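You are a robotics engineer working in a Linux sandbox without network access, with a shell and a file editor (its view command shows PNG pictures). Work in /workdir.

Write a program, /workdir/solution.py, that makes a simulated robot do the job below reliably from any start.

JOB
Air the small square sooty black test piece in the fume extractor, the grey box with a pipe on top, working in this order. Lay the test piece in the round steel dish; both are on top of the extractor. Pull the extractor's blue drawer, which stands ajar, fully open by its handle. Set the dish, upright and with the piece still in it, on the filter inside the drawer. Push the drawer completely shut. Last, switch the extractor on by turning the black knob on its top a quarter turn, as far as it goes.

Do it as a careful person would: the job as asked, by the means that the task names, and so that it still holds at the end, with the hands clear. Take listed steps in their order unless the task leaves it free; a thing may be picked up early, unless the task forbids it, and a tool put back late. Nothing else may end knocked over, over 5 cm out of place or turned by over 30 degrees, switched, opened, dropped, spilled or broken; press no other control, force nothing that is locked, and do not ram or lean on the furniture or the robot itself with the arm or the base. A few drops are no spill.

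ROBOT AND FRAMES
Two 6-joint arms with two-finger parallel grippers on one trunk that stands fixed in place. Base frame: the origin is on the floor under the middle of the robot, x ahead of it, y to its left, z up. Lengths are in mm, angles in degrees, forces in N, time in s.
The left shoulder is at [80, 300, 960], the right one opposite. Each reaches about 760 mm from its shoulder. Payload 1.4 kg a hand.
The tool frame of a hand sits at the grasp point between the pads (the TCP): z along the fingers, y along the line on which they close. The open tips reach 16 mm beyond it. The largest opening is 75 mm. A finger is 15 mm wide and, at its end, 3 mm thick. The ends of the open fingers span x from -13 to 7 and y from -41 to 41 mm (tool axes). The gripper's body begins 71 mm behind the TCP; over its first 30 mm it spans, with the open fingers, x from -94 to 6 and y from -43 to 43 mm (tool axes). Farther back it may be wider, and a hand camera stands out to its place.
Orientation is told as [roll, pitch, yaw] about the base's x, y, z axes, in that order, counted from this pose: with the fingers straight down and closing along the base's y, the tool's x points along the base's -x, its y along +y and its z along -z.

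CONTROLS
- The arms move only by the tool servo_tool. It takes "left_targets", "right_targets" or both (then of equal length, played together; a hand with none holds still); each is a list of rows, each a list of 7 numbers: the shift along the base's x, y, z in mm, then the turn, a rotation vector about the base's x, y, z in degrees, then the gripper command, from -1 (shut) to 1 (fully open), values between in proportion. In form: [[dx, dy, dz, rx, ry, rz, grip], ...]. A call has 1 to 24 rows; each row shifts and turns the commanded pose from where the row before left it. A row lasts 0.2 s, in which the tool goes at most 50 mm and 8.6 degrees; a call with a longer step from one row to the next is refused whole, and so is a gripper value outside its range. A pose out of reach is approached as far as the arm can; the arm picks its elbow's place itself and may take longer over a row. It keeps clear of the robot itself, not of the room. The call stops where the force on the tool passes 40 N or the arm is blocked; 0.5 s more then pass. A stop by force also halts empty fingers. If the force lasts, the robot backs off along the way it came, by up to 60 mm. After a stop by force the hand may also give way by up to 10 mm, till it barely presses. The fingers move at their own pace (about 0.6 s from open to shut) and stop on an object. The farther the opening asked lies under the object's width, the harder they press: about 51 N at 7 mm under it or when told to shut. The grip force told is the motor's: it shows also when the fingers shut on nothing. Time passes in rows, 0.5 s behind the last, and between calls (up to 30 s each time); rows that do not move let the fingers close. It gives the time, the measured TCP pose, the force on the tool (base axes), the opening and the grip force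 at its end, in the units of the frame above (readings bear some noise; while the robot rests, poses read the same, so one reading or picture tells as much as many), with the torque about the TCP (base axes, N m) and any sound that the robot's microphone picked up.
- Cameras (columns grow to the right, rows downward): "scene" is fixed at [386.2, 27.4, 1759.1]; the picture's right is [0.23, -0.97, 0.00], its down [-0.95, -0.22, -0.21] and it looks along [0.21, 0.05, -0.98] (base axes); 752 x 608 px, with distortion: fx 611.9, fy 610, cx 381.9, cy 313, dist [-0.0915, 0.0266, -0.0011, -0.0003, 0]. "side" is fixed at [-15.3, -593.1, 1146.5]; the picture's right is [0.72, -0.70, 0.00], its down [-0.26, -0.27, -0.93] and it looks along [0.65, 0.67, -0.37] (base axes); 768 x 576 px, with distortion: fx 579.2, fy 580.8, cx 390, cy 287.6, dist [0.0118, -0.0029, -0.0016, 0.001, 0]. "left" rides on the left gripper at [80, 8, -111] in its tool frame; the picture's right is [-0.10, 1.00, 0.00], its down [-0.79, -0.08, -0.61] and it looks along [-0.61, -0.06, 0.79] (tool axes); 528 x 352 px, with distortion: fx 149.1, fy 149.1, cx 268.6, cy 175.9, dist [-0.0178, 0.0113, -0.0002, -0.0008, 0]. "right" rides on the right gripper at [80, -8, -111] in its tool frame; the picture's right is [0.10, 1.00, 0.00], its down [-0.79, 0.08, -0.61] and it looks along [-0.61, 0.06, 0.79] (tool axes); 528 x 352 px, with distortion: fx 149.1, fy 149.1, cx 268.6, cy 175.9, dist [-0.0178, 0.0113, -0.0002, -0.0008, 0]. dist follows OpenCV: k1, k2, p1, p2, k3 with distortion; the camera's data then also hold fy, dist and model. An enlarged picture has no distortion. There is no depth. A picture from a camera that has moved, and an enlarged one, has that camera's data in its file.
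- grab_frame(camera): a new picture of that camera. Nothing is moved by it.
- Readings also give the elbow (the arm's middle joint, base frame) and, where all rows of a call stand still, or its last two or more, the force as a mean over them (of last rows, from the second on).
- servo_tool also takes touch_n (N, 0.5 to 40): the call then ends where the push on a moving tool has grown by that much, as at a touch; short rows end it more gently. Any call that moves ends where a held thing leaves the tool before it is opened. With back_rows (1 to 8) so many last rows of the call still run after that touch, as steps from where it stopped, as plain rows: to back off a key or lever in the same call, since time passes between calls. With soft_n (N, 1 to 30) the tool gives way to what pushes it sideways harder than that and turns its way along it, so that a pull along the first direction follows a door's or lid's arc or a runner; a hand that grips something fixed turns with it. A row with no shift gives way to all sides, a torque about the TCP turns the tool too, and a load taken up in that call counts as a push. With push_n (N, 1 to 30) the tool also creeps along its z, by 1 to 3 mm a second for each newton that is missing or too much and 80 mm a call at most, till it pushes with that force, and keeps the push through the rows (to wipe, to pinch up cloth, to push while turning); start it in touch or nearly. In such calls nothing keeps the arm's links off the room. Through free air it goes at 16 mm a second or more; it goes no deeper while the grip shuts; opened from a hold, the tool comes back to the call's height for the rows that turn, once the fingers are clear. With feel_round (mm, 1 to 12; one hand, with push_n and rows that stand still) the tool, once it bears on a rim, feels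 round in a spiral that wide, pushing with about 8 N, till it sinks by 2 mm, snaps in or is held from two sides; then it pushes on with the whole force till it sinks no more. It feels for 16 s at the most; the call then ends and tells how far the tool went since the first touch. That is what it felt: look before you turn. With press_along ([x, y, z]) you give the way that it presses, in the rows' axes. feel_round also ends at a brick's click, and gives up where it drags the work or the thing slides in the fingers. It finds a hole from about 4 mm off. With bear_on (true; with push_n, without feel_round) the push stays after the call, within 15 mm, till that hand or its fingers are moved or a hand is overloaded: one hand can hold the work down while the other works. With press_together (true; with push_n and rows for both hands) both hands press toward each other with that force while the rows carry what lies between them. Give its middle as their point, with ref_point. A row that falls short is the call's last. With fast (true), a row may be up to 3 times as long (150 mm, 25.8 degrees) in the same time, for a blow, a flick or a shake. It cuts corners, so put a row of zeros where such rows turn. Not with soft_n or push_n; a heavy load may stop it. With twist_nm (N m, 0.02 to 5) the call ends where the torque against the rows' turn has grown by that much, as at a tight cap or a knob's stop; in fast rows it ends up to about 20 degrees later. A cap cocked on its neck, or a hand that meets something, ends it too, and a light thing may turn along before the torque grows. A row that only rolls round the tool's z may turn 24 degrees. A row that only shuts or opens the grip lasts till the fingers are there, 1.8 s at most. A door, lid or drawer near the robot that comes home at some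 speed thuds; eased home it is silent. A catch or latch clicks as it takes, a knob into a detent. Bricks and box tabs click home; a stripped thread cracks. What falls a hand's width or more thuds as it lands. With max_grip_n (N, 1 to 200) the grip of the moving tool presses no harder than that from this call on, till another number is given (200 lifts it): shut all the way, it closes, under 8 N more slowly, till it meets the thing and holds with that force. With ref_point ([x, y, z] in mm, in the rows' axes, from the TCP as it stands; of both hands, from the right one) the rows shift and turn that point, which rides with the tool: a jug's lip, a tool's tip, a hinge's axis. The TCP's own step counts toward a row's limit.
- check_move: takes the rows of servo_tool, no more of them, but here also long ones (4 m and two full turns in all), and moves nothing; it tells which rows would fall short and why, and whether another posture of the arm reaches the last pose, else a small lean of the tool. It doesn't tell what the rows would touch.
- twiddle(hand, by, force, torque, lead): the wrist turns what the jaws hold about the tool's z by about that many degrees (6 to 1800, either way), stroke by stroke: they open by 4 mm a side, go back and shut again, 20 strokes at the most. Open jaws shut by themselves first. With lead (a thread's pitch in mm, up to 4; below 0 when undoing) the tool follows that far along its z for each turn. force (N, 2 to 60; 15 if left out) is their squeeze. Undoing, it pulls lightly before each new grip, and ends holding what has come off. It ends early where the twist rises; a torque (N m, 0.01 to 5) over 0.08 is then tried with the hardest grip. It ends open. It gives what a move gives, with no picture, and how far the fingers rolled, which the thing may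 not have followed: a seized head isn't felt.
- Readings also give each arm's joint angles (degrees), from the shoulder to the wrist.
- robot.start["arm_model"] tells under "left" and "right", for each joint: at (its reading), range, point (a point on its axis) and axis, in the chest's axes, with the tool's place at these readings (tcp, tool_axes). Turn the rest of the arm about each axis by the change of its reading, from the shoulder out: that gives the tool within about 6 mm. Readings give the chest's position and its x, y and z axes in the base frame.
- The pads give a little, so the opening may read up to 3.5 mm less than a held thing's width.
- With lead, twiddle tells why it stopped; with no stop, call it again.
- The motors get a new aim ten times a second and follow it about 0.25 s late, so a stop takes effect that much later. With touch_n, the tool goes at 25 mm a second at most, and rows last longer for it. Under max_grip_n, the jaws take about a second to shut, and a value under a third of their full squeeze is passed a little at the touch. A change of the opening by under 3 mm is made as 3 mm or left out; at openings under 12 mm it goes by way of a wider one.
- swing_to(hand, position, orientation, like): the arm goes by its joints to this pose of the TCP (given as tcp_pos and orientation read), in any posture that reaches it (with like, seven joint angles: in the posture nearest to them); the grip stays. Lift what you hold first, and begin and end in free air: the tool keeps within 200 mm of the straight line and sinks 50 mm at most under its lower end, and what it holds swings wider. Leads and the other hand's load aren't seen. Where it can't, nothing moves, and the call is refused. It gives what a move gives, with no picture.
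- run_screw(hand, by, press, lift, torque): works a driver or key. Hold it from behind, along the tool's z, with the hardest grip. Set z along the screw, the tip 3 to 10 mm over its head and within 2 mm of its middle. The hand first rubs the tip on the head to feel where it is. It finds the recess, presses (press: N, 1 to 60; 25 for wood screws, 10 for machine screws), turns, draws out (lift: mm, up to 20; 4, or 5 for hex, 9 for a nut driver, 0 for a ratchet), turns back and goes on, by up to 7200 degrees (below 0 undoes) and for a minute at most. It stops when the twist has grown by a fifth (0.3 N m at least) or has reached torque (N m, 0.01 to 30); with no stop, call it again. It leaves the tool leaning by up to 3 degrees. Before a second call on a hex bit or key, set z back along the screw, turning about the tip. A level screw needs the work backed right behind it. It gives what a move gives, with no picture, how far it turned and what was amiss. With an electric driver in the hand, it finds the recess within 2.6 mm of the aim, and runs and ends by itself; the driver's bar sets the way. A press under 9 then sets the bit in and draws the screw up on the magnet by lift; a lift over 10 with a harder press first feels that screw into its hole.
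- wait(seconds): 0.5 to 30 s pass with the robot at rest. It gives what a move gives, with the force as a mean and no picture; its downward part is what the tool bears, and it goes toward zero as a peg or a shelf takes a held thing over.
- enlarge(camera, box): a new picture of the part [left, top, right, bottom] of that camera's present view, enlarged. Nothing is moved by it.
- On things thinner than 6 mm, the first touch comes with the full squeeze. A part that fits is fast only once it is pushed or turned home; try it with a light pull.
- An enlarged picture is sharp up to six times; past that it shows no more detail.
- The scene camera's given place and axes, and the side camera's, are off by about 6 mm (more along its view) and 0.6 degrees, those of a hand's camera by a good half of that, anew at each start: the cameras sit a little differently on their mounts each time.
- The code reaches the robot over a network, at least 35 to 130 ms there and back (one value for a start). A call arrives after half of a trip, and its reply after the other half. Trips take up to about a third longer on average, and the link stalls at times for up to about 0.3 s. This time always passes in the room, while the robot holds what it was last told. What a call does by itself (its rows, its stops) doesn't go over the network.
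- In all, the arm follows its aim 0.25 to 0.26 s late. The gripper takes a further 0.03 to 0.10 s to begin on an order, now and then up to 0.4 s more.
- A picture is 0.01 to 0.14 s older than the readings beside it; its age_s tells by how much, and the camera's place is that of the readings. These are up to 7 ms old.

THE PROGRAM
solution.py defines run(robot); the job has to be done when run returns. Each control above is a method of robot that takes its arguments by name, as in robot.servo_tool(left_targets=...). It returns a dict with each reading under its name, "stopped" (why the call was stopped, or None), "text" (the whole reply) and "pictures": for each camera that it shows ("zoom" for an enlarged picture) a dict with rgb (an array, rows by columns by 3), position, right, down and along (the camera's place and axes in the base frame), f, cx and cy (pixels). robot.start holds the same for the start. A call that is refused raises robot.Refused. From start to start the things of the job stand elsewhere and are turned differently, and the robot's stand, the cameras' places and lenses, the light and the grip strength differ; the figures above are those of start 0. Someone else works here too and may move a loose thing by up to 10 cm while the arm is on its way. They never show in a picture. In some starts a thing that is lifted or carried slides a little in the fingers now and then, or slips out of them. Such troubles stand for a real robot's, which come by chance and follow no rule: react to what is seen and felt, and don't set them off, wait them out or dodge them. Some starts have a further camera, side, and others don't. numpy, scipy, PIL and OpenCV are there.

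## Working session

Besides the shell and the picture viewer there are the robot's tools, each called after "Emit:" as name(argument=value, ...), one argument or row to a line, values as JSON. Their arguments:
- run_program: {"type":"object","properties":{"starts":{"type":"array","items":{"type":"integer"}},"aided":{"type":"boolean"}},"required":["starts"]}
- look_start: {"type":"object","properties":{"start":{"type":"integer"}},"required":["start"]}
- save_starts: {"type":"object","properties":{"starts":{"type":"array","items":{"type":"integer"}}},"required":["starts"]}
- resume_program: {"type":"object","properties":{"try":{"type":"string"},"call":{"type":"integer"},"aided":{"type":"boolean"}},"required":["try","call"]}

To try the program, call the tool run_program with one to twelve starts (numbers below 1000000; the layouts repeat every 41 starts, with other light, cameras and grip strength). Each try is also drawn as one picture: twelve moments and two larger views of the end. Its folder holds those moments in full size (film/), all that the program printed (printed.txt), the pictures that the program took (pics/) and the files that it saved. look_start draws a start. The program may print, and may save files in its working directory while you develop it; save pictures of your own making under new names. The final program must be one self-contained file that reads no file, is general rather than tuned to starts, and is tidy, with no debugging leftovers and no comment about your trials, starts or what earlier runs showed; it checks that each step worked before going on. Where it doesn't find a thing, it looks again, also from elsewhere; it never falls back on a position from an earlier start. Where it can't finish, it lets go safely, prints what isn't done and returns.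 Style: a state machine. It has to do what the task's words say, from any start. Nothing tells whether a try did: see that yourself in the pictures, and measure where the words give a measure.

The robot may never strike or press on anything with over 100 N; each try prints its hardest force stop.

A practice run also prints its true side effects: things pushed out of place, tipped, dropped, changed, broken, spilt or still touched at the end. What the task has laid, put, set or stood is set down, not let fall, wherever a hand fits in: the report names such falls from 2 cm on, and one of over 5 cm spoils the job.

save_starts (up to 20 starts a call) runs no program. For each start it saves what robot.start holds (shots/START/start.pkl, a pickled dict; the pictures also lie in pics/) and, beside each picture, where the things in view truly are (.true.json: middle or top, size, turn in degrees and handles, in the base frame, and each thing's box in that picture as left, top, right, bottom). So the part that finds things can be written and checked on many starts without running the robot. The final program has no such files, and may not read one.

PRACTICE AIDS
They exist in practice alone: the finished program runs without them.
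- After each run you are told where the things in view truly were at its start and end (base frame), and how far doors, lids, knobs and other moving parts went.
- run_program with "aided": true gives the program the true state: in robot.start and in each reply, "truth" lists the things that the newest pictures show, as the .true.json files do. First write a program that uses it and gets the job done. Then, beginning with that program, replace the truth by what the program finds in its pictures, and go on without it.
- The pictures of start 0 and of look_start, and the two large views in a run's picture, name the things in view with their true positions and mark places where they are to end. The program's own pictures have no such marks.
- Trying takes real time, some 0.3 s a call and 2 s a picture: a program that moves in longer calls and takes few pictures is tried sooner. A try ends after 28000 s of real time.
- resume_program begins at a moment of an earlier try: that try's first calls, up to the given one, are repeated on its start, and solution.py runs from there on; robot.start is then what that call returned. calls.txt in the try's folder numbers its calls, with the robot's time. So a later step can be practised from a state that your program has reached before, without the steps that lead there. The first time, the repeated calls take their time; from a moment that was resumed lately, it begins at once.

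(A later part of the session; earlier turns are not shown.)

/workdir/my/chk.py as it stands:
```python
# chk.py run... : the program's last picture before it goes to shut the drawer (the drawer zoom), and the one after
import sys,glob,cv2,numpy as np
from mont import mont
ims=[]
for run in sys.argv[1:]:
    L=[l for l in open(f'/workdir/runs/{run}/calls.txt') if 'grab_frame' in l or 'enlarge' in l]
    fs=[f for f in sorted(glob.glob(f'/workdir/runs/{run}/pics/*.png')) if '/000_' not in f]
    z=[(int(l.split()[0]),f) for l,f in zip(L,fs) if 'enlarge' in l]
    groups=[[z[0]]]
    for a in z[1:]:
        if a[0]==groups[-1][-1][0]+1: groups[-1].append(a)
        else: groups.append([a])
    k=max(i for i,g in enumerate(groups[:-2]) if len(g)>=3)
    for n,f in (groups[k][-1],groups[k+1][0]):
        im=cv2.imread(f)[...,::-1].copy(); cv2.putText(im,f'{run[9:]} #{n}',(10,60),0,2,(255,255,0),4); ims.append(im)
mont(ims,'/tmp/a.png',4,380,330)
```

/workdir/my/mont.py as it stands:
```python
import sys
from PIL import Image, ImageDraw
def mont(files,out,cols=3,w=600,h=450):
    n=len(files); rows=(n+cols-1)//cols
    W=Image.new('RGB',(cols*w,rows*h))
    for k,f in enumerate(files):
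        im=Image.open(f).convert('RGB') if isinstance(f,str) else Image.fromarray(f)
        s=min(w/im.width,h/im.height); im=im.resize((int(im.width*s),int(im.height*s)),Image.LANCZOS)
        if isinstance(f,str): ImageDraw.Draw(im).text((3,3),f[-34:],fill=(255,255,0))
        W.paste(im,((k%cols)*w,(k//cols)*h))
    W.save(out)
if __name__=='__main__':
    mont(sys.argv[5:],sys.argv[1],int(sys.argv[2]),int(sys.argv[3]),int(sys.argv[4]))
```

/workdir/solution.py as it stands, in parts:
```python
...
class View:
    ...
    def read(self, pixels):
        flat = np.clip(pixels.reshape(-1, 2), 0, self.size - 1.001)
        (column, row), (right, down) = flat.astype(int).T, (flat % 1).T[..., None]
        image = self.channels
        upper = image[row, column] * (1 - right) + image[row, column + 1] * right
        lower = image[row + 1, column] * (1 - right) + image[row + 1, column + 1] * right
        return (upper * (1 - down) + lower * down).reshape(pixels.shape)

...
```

Emit:
run_program(
  starts=[260,261,262,263,264],
)

```text
start 260: the program ran to its end; ended at 289 s after 144 calls; force stops 0; side effects: none; picture: runs/051_start260/film.png
truly, at the start (base frame, mm): sooty test piece middle [730.0, 286.0, 804.0], turned 39.0 degrees; steel parts dish middle [612.0, 25.0, 821.0], turned -160.0 degrees; filter drawer middle [511.0, -68.0, 607.0], slid to 60.0 (shut 0.0, open 300.0); used filter middle [587.0, 7.0, 584.0], turned -45.0 degrees; extractor switch middle [481.0, 85.0, 811.0], turned to 0.0 degrees (shut 0.0, open 90.0)
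truly, at the end (base frame, mm): sooty test piece middle [639.0, 42.0, 623.0], turned 53.0 degrees; steel parts dish middle [634.0, 47.0, 626.0], turned -150.0 degrees; filter drawer middle [554.0, -26.0, 607.0], slid to -0.0 (shut 0.0, open 300.0); used filter middle [629.0, 49.0, 584.0], turned -45.0 degrees; extractor switch middle [481.0, 85.0, 811.0], turned to 90.0 degrees (shut 0.0, open 90.0)
truly, parts that move: filter drawer slides from 0 (shut) to 300 (open) mm: 60 at the start, -0 to 300 on the way, -0 at the end; extractor switch turns from 0 (shut) to 90 (open) degrees: 0 at the start, 0 to 90 on the way, 90 at the end
The job is done.

start 261: the program ran to its end; ended at 365 s after 169 calls; force stops 0; side effects: none; picture: runs/051_start261/film.png
truly, at the start (base frame, mm): sooty test piece middle [442.0, 661.0, 804.0], turned 75.0 degrees; steel parts dish middle [522.0, 520.0, 821.0], turned -13.0 degrees; filter drawer middle [510.0, 363.0, 607.0], slid to 60.0 (shut 0.0, open 300.0); used filter middle [510.0, 470.0, 584.0], turned 0.0 degrees; extractor switch middle [380.0, 450.0, 811.0], turned to 0.0 degrees (shut 0.0, open 90.0); fire extinguisher middle [619.0, -301.0, 809.0], turned -90.0 degrees
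truly, at the end (base frame, mm): sooty test piece middle [509.0, 532.0, 623.0], turned -39.0 degrees; steel parts dish middle [510.0, 532.0, 626.0], turned -78.0 degrees; filter drawer middle [510.0, 423.0, 607.0], slid to -0.0 (shut 0.0, open 300.0); used filter middle [510.0, 530.0, 584.0], turned 0.0 degrees; extractor switch middle [380.0, 450.0, 811.0], turned to 90.0 degrees (shut 0.0, open 90.0); fire extinguisher middle [619.0, -301.0, 809.0], turned -90.0 degrees
truly, parts that move: filter drawer slides from 0 (shut) to 300 (open) mm: 60 at the start, -0 to 300 on the way, -0 at the end; extractor switch turns from 0 (shut) to 90 (open) degrees: 0 at the start, 0 to 90 on the way, 90 at the end
LAY_PIECE: the left arm was stopped: stopped in row 7 (left hand): the held thing left the tool; the commanded pose is now the measured one
The job is done.

start 262: the program ran to its end; ended at 281 s after 137 calls; force stops 0; side effects: none; picture: runs/051_start262/film.png
truly, at the start (base frame, mm): sooty test piece middle [711.0, 325.0, 804.0], turned -34.0 degrees; steel parts dish middle [591.0, 108.0, 821.0], turned 25.0 degrees; filter drawer middle [547.0, -33.0, 607.0], slid to 60.0 (shut 0.0, open 300.0); used filter middle [622.0, 42.0, 584.0], turned -45.0 degrees; extractor switch middle [516.0, 121.0, 811.0], turned to 0.5 degrees (shut 0.0, open 90.0); fire extinguisher middle [154.0, -580.0, 809.0], turned -135.0 degrees
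truly, at the end (base frame, mm): sooty test piece middle [668.0, 84.0, 623.0], turned -73.0 degrees; steel parts dish middle [668.0, 87.0, 626.0], turned -25.0 degrees; filter drawer middle [589.0, 9.0, 607.0], slid to -0.0 (shut 0.0, open 300.0); used filter middle [665.0, 85.0, 584.0], turned -45.0 degrees; extractor switch middle [517.0, 120.0, 811.0], turned to 90.0 degrees (shut 0.0, open 90.0); fire extinguisher middle [154.0, -580.0, 809.0], turned -135.0 degrees
truly, parts that move: filter drawer slides from 0 (shut) to 300 (open) mm: 60 at the start, -0 to 300 on the way, -0 at the end; extractor switch turns from 0 (shut) to 90 (open) degrees: 0.5 at the start, 0.4 to 90 on the way, 90 at the end
The job is done.

start 263: the program ran to its end; ended at 286 s after 138 calls; force stops 0; side effects: none; picture: runs/051_start263/film.png
truly, at the start (base frame, mm): sooty test piece middle [750.0, 216.0, 804.0], turned -29.0 degrees; steel parts dish middle [639.0, 58.0, 821.0], turned 155.0 degrees; filter drawer middle [511.0, -68.0, 607.0], slid to 60.0 (shut 0.0, open 300.0); used filter middle [587.0, 7.0, 584.0], turned -45.0 degrees; extractor switch middle [481.0, 85.0, 811.0], turned to 0.0 degrees (shut 0.0, open 90.0); fire extinguisher middle [119.0, -615.0, 809.0], turned -135.0 degrees
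truly, at the end (base frame, mm): sooty test piece middle [637.0, 44.0, 623.0], turned -25.0 degrees; steel parts dish middle [632.0, 46.0, 626.0], turned 152.0 degrees; filter drawer middle [554.0, -26.0, 607.0], slid to -0.0 (shut 0.0, open 300.0); used filter middle [629.0, 49.0, 584.0], turned -45.0 degrees; extractor switch middle [481.0, 85.0, 811.0], turned to 90.0 degrees (shut 0.0, open 90.0); fire extinguisher middle [119.0, -615.0, 809.0], turned -135.0 degrees
truly, parts that move: filter drawer slides from 0 (shut) to 300 (open) mm: 60 at the start, -0 to 300 on the way, -0 at the end; extractor switch turns from 0 (shut) to 90 (open) degrees: 0 at the start, 0 to 90 on the way, 90 at the end
The job is done.

start 264: the program ran to its end; ended at 300 s after 147 calls; force stops 0; side effects: none; picture: runs/051_start264/film.png
truly, at the start (base frame, mm): sooty test piece middle [713.0, 212.0, 804.0], turned 79.0 degrees; steel parts dish middle [584.0, 127.0, 821.0], turned 160.0 degrees; filter drawer middle [511.0, -68.0, 607.0], slid to 60.0 (shut 0.0, open 300.0); used filter middle [587.0, 7.0, 584.0], turned -45.0 degrees; extractor switch middle [481.0, 85.0, 811.0], turned to 0.0 degrees (shut 0.0, open 90.0); fire extinguisher middle [119.0, -615.0, 809.0], turned -135.0 degrees
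truly, at the end (base frame, mm): sooty test piece middle [651.0, 29.0, 623.0], turned 64.0 degrees; steel parts dish middle [636.0, 41.0, 626.0], turned 154.0 degrees; filter drawer middle [554.0, -26.0, 607.0], slid to -0.0 (shut 0.0, open 300.0); used filter middle [629.0, 49.0, 584.0], turned -45.0 degrees; extractor switch middle [481.0, 85.0, 811.0], turned to 90.0 degrees (shut 0.0, open 90.0); fire extinguisher middle [119.0, -615.0, 809.0], turned -135.0 degrees
truly, parts that move: filter drawer slides from 0 (shut) to 300 (open) mm: 60 at the start, -0 to 300 on the way, -0 at the end; extractor switch turns from 0 (shut) to 90 (open) degrees: 0 at the start, 0 to 90 on the way, 90 at the end
The job is done.
```

```bash
cd /workdir/my && python3 chk.py 048_start226 048_start232 049_start242 049_start247 050_start249; cmp ../solution.py solution_048.py && echo same
```

```text
same
```

View /tmp/a.png

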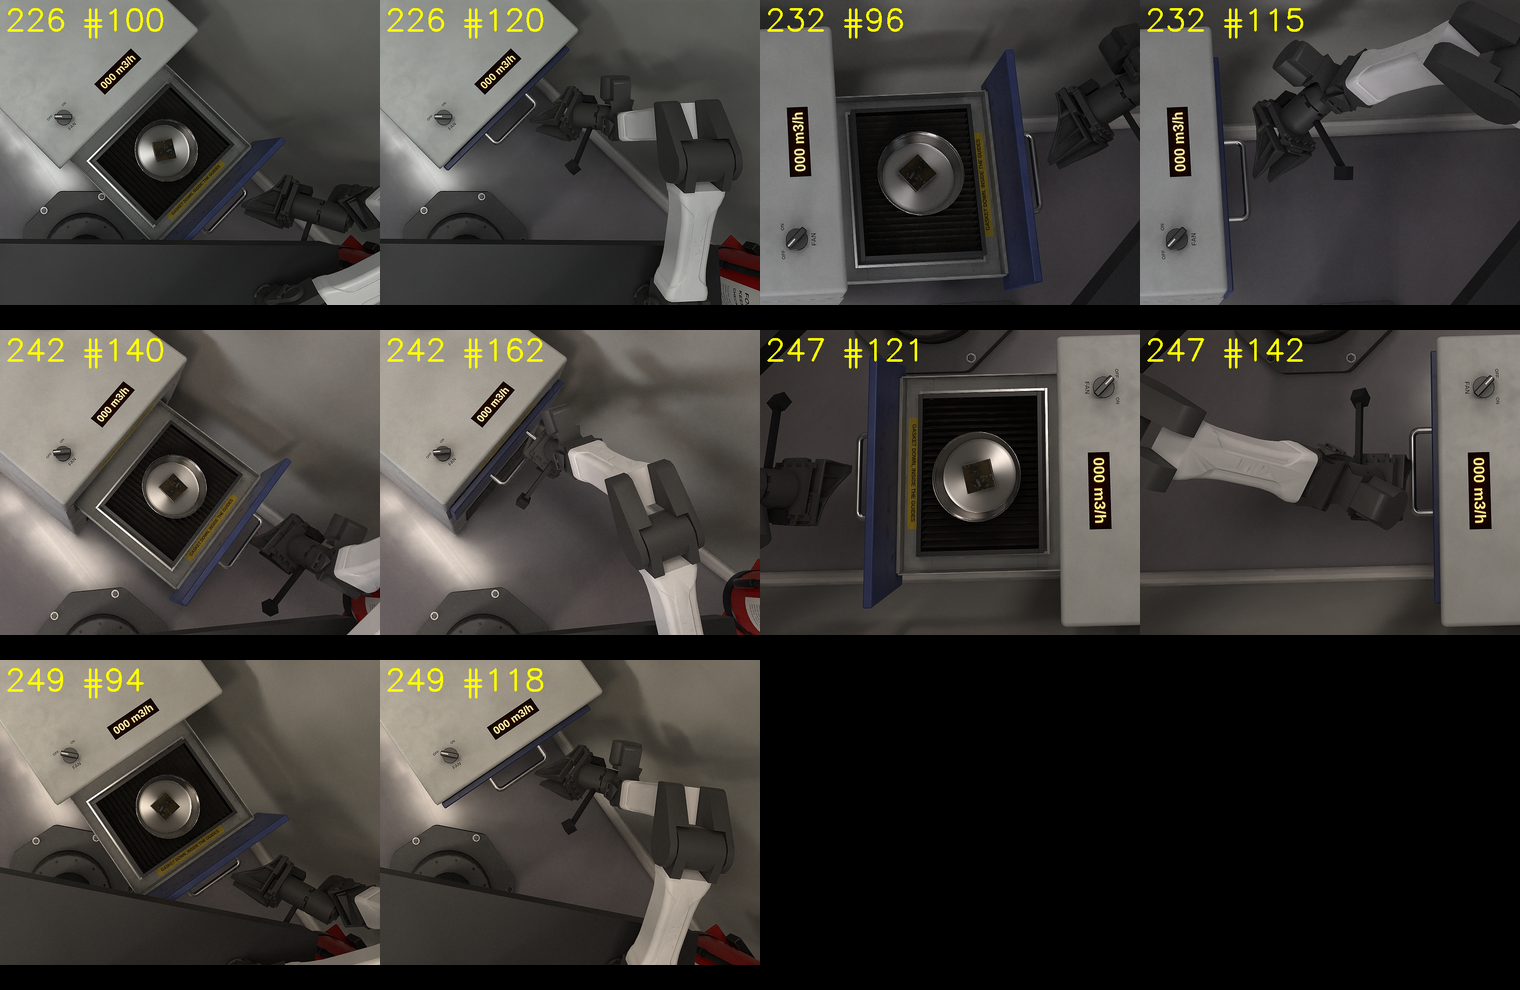

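```bash
cd /workdir && cmp solution.py runs/051_start264/solution.py && echo "identical to the tested file"; python3 -m py_compile solution.py && sed -n 1,5p solution.py; grep -n "#" solution.py | grep -v -- "# ---" | cut -c1-140; grep -n "print(" solution.py; python3 - <<'EOF'
import ast,re
s=open('/workdir/solution.py').read(); t=ast.parse(s)
names={n.name for n in ast.walk(t) if isinstance(n,(ast.FunctionDef,ast.ClassDef))}|{x.id for n in t.body if isinstance(n,ast.Assign) for g in n.targets for x in ast.walk(g) if isinstance(x,ast.Name)}
print('unused:',[n for n in names if len(re.findall(r'\b'+n+r'\b',s))<2])
EOF
```

```text
identical to the tested file
"""Air a test piece in a fume extractor.

Lengths are in mm and angles in degrees. A pose is a 4 x 4 matrix. Things are placed in the
extractor's frame: origin in the middle of its top, x to its right, y to its back, z up.
"""
310:# An outline is an array with one row for each sample of an edge: its point, its direction, a
311:# direction toward its inner side, the channel that shows it, the sign of the step from the outer
312:# to the inner side (0: either), and its weight.
1134:# A planner yields (rating, choice) pairs. A grip holds the tool's pose and the way to leave it,
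1135:# both in the frame of its thing.
1526:        table = {  # state: (its action, the state that follows a setback in it)
1545:            except Exception as trouble:  # whatever has gone wrong, the hands must let go safely
1563:    # States
1695:            if arm.opening > opening + 1.2:  # at its stop, the ridge pries the fingers apart
1706:    # Looking
1737:    # Moving
1846:    # Parts of states
1546:                print(f"{state.name}: {trouble}")
1551:        print("Not done: " + ", ".join(undone) if undone else "The job is done.")
1559:            print(f"{action.__name__}: {trouble}")
unused: []
```

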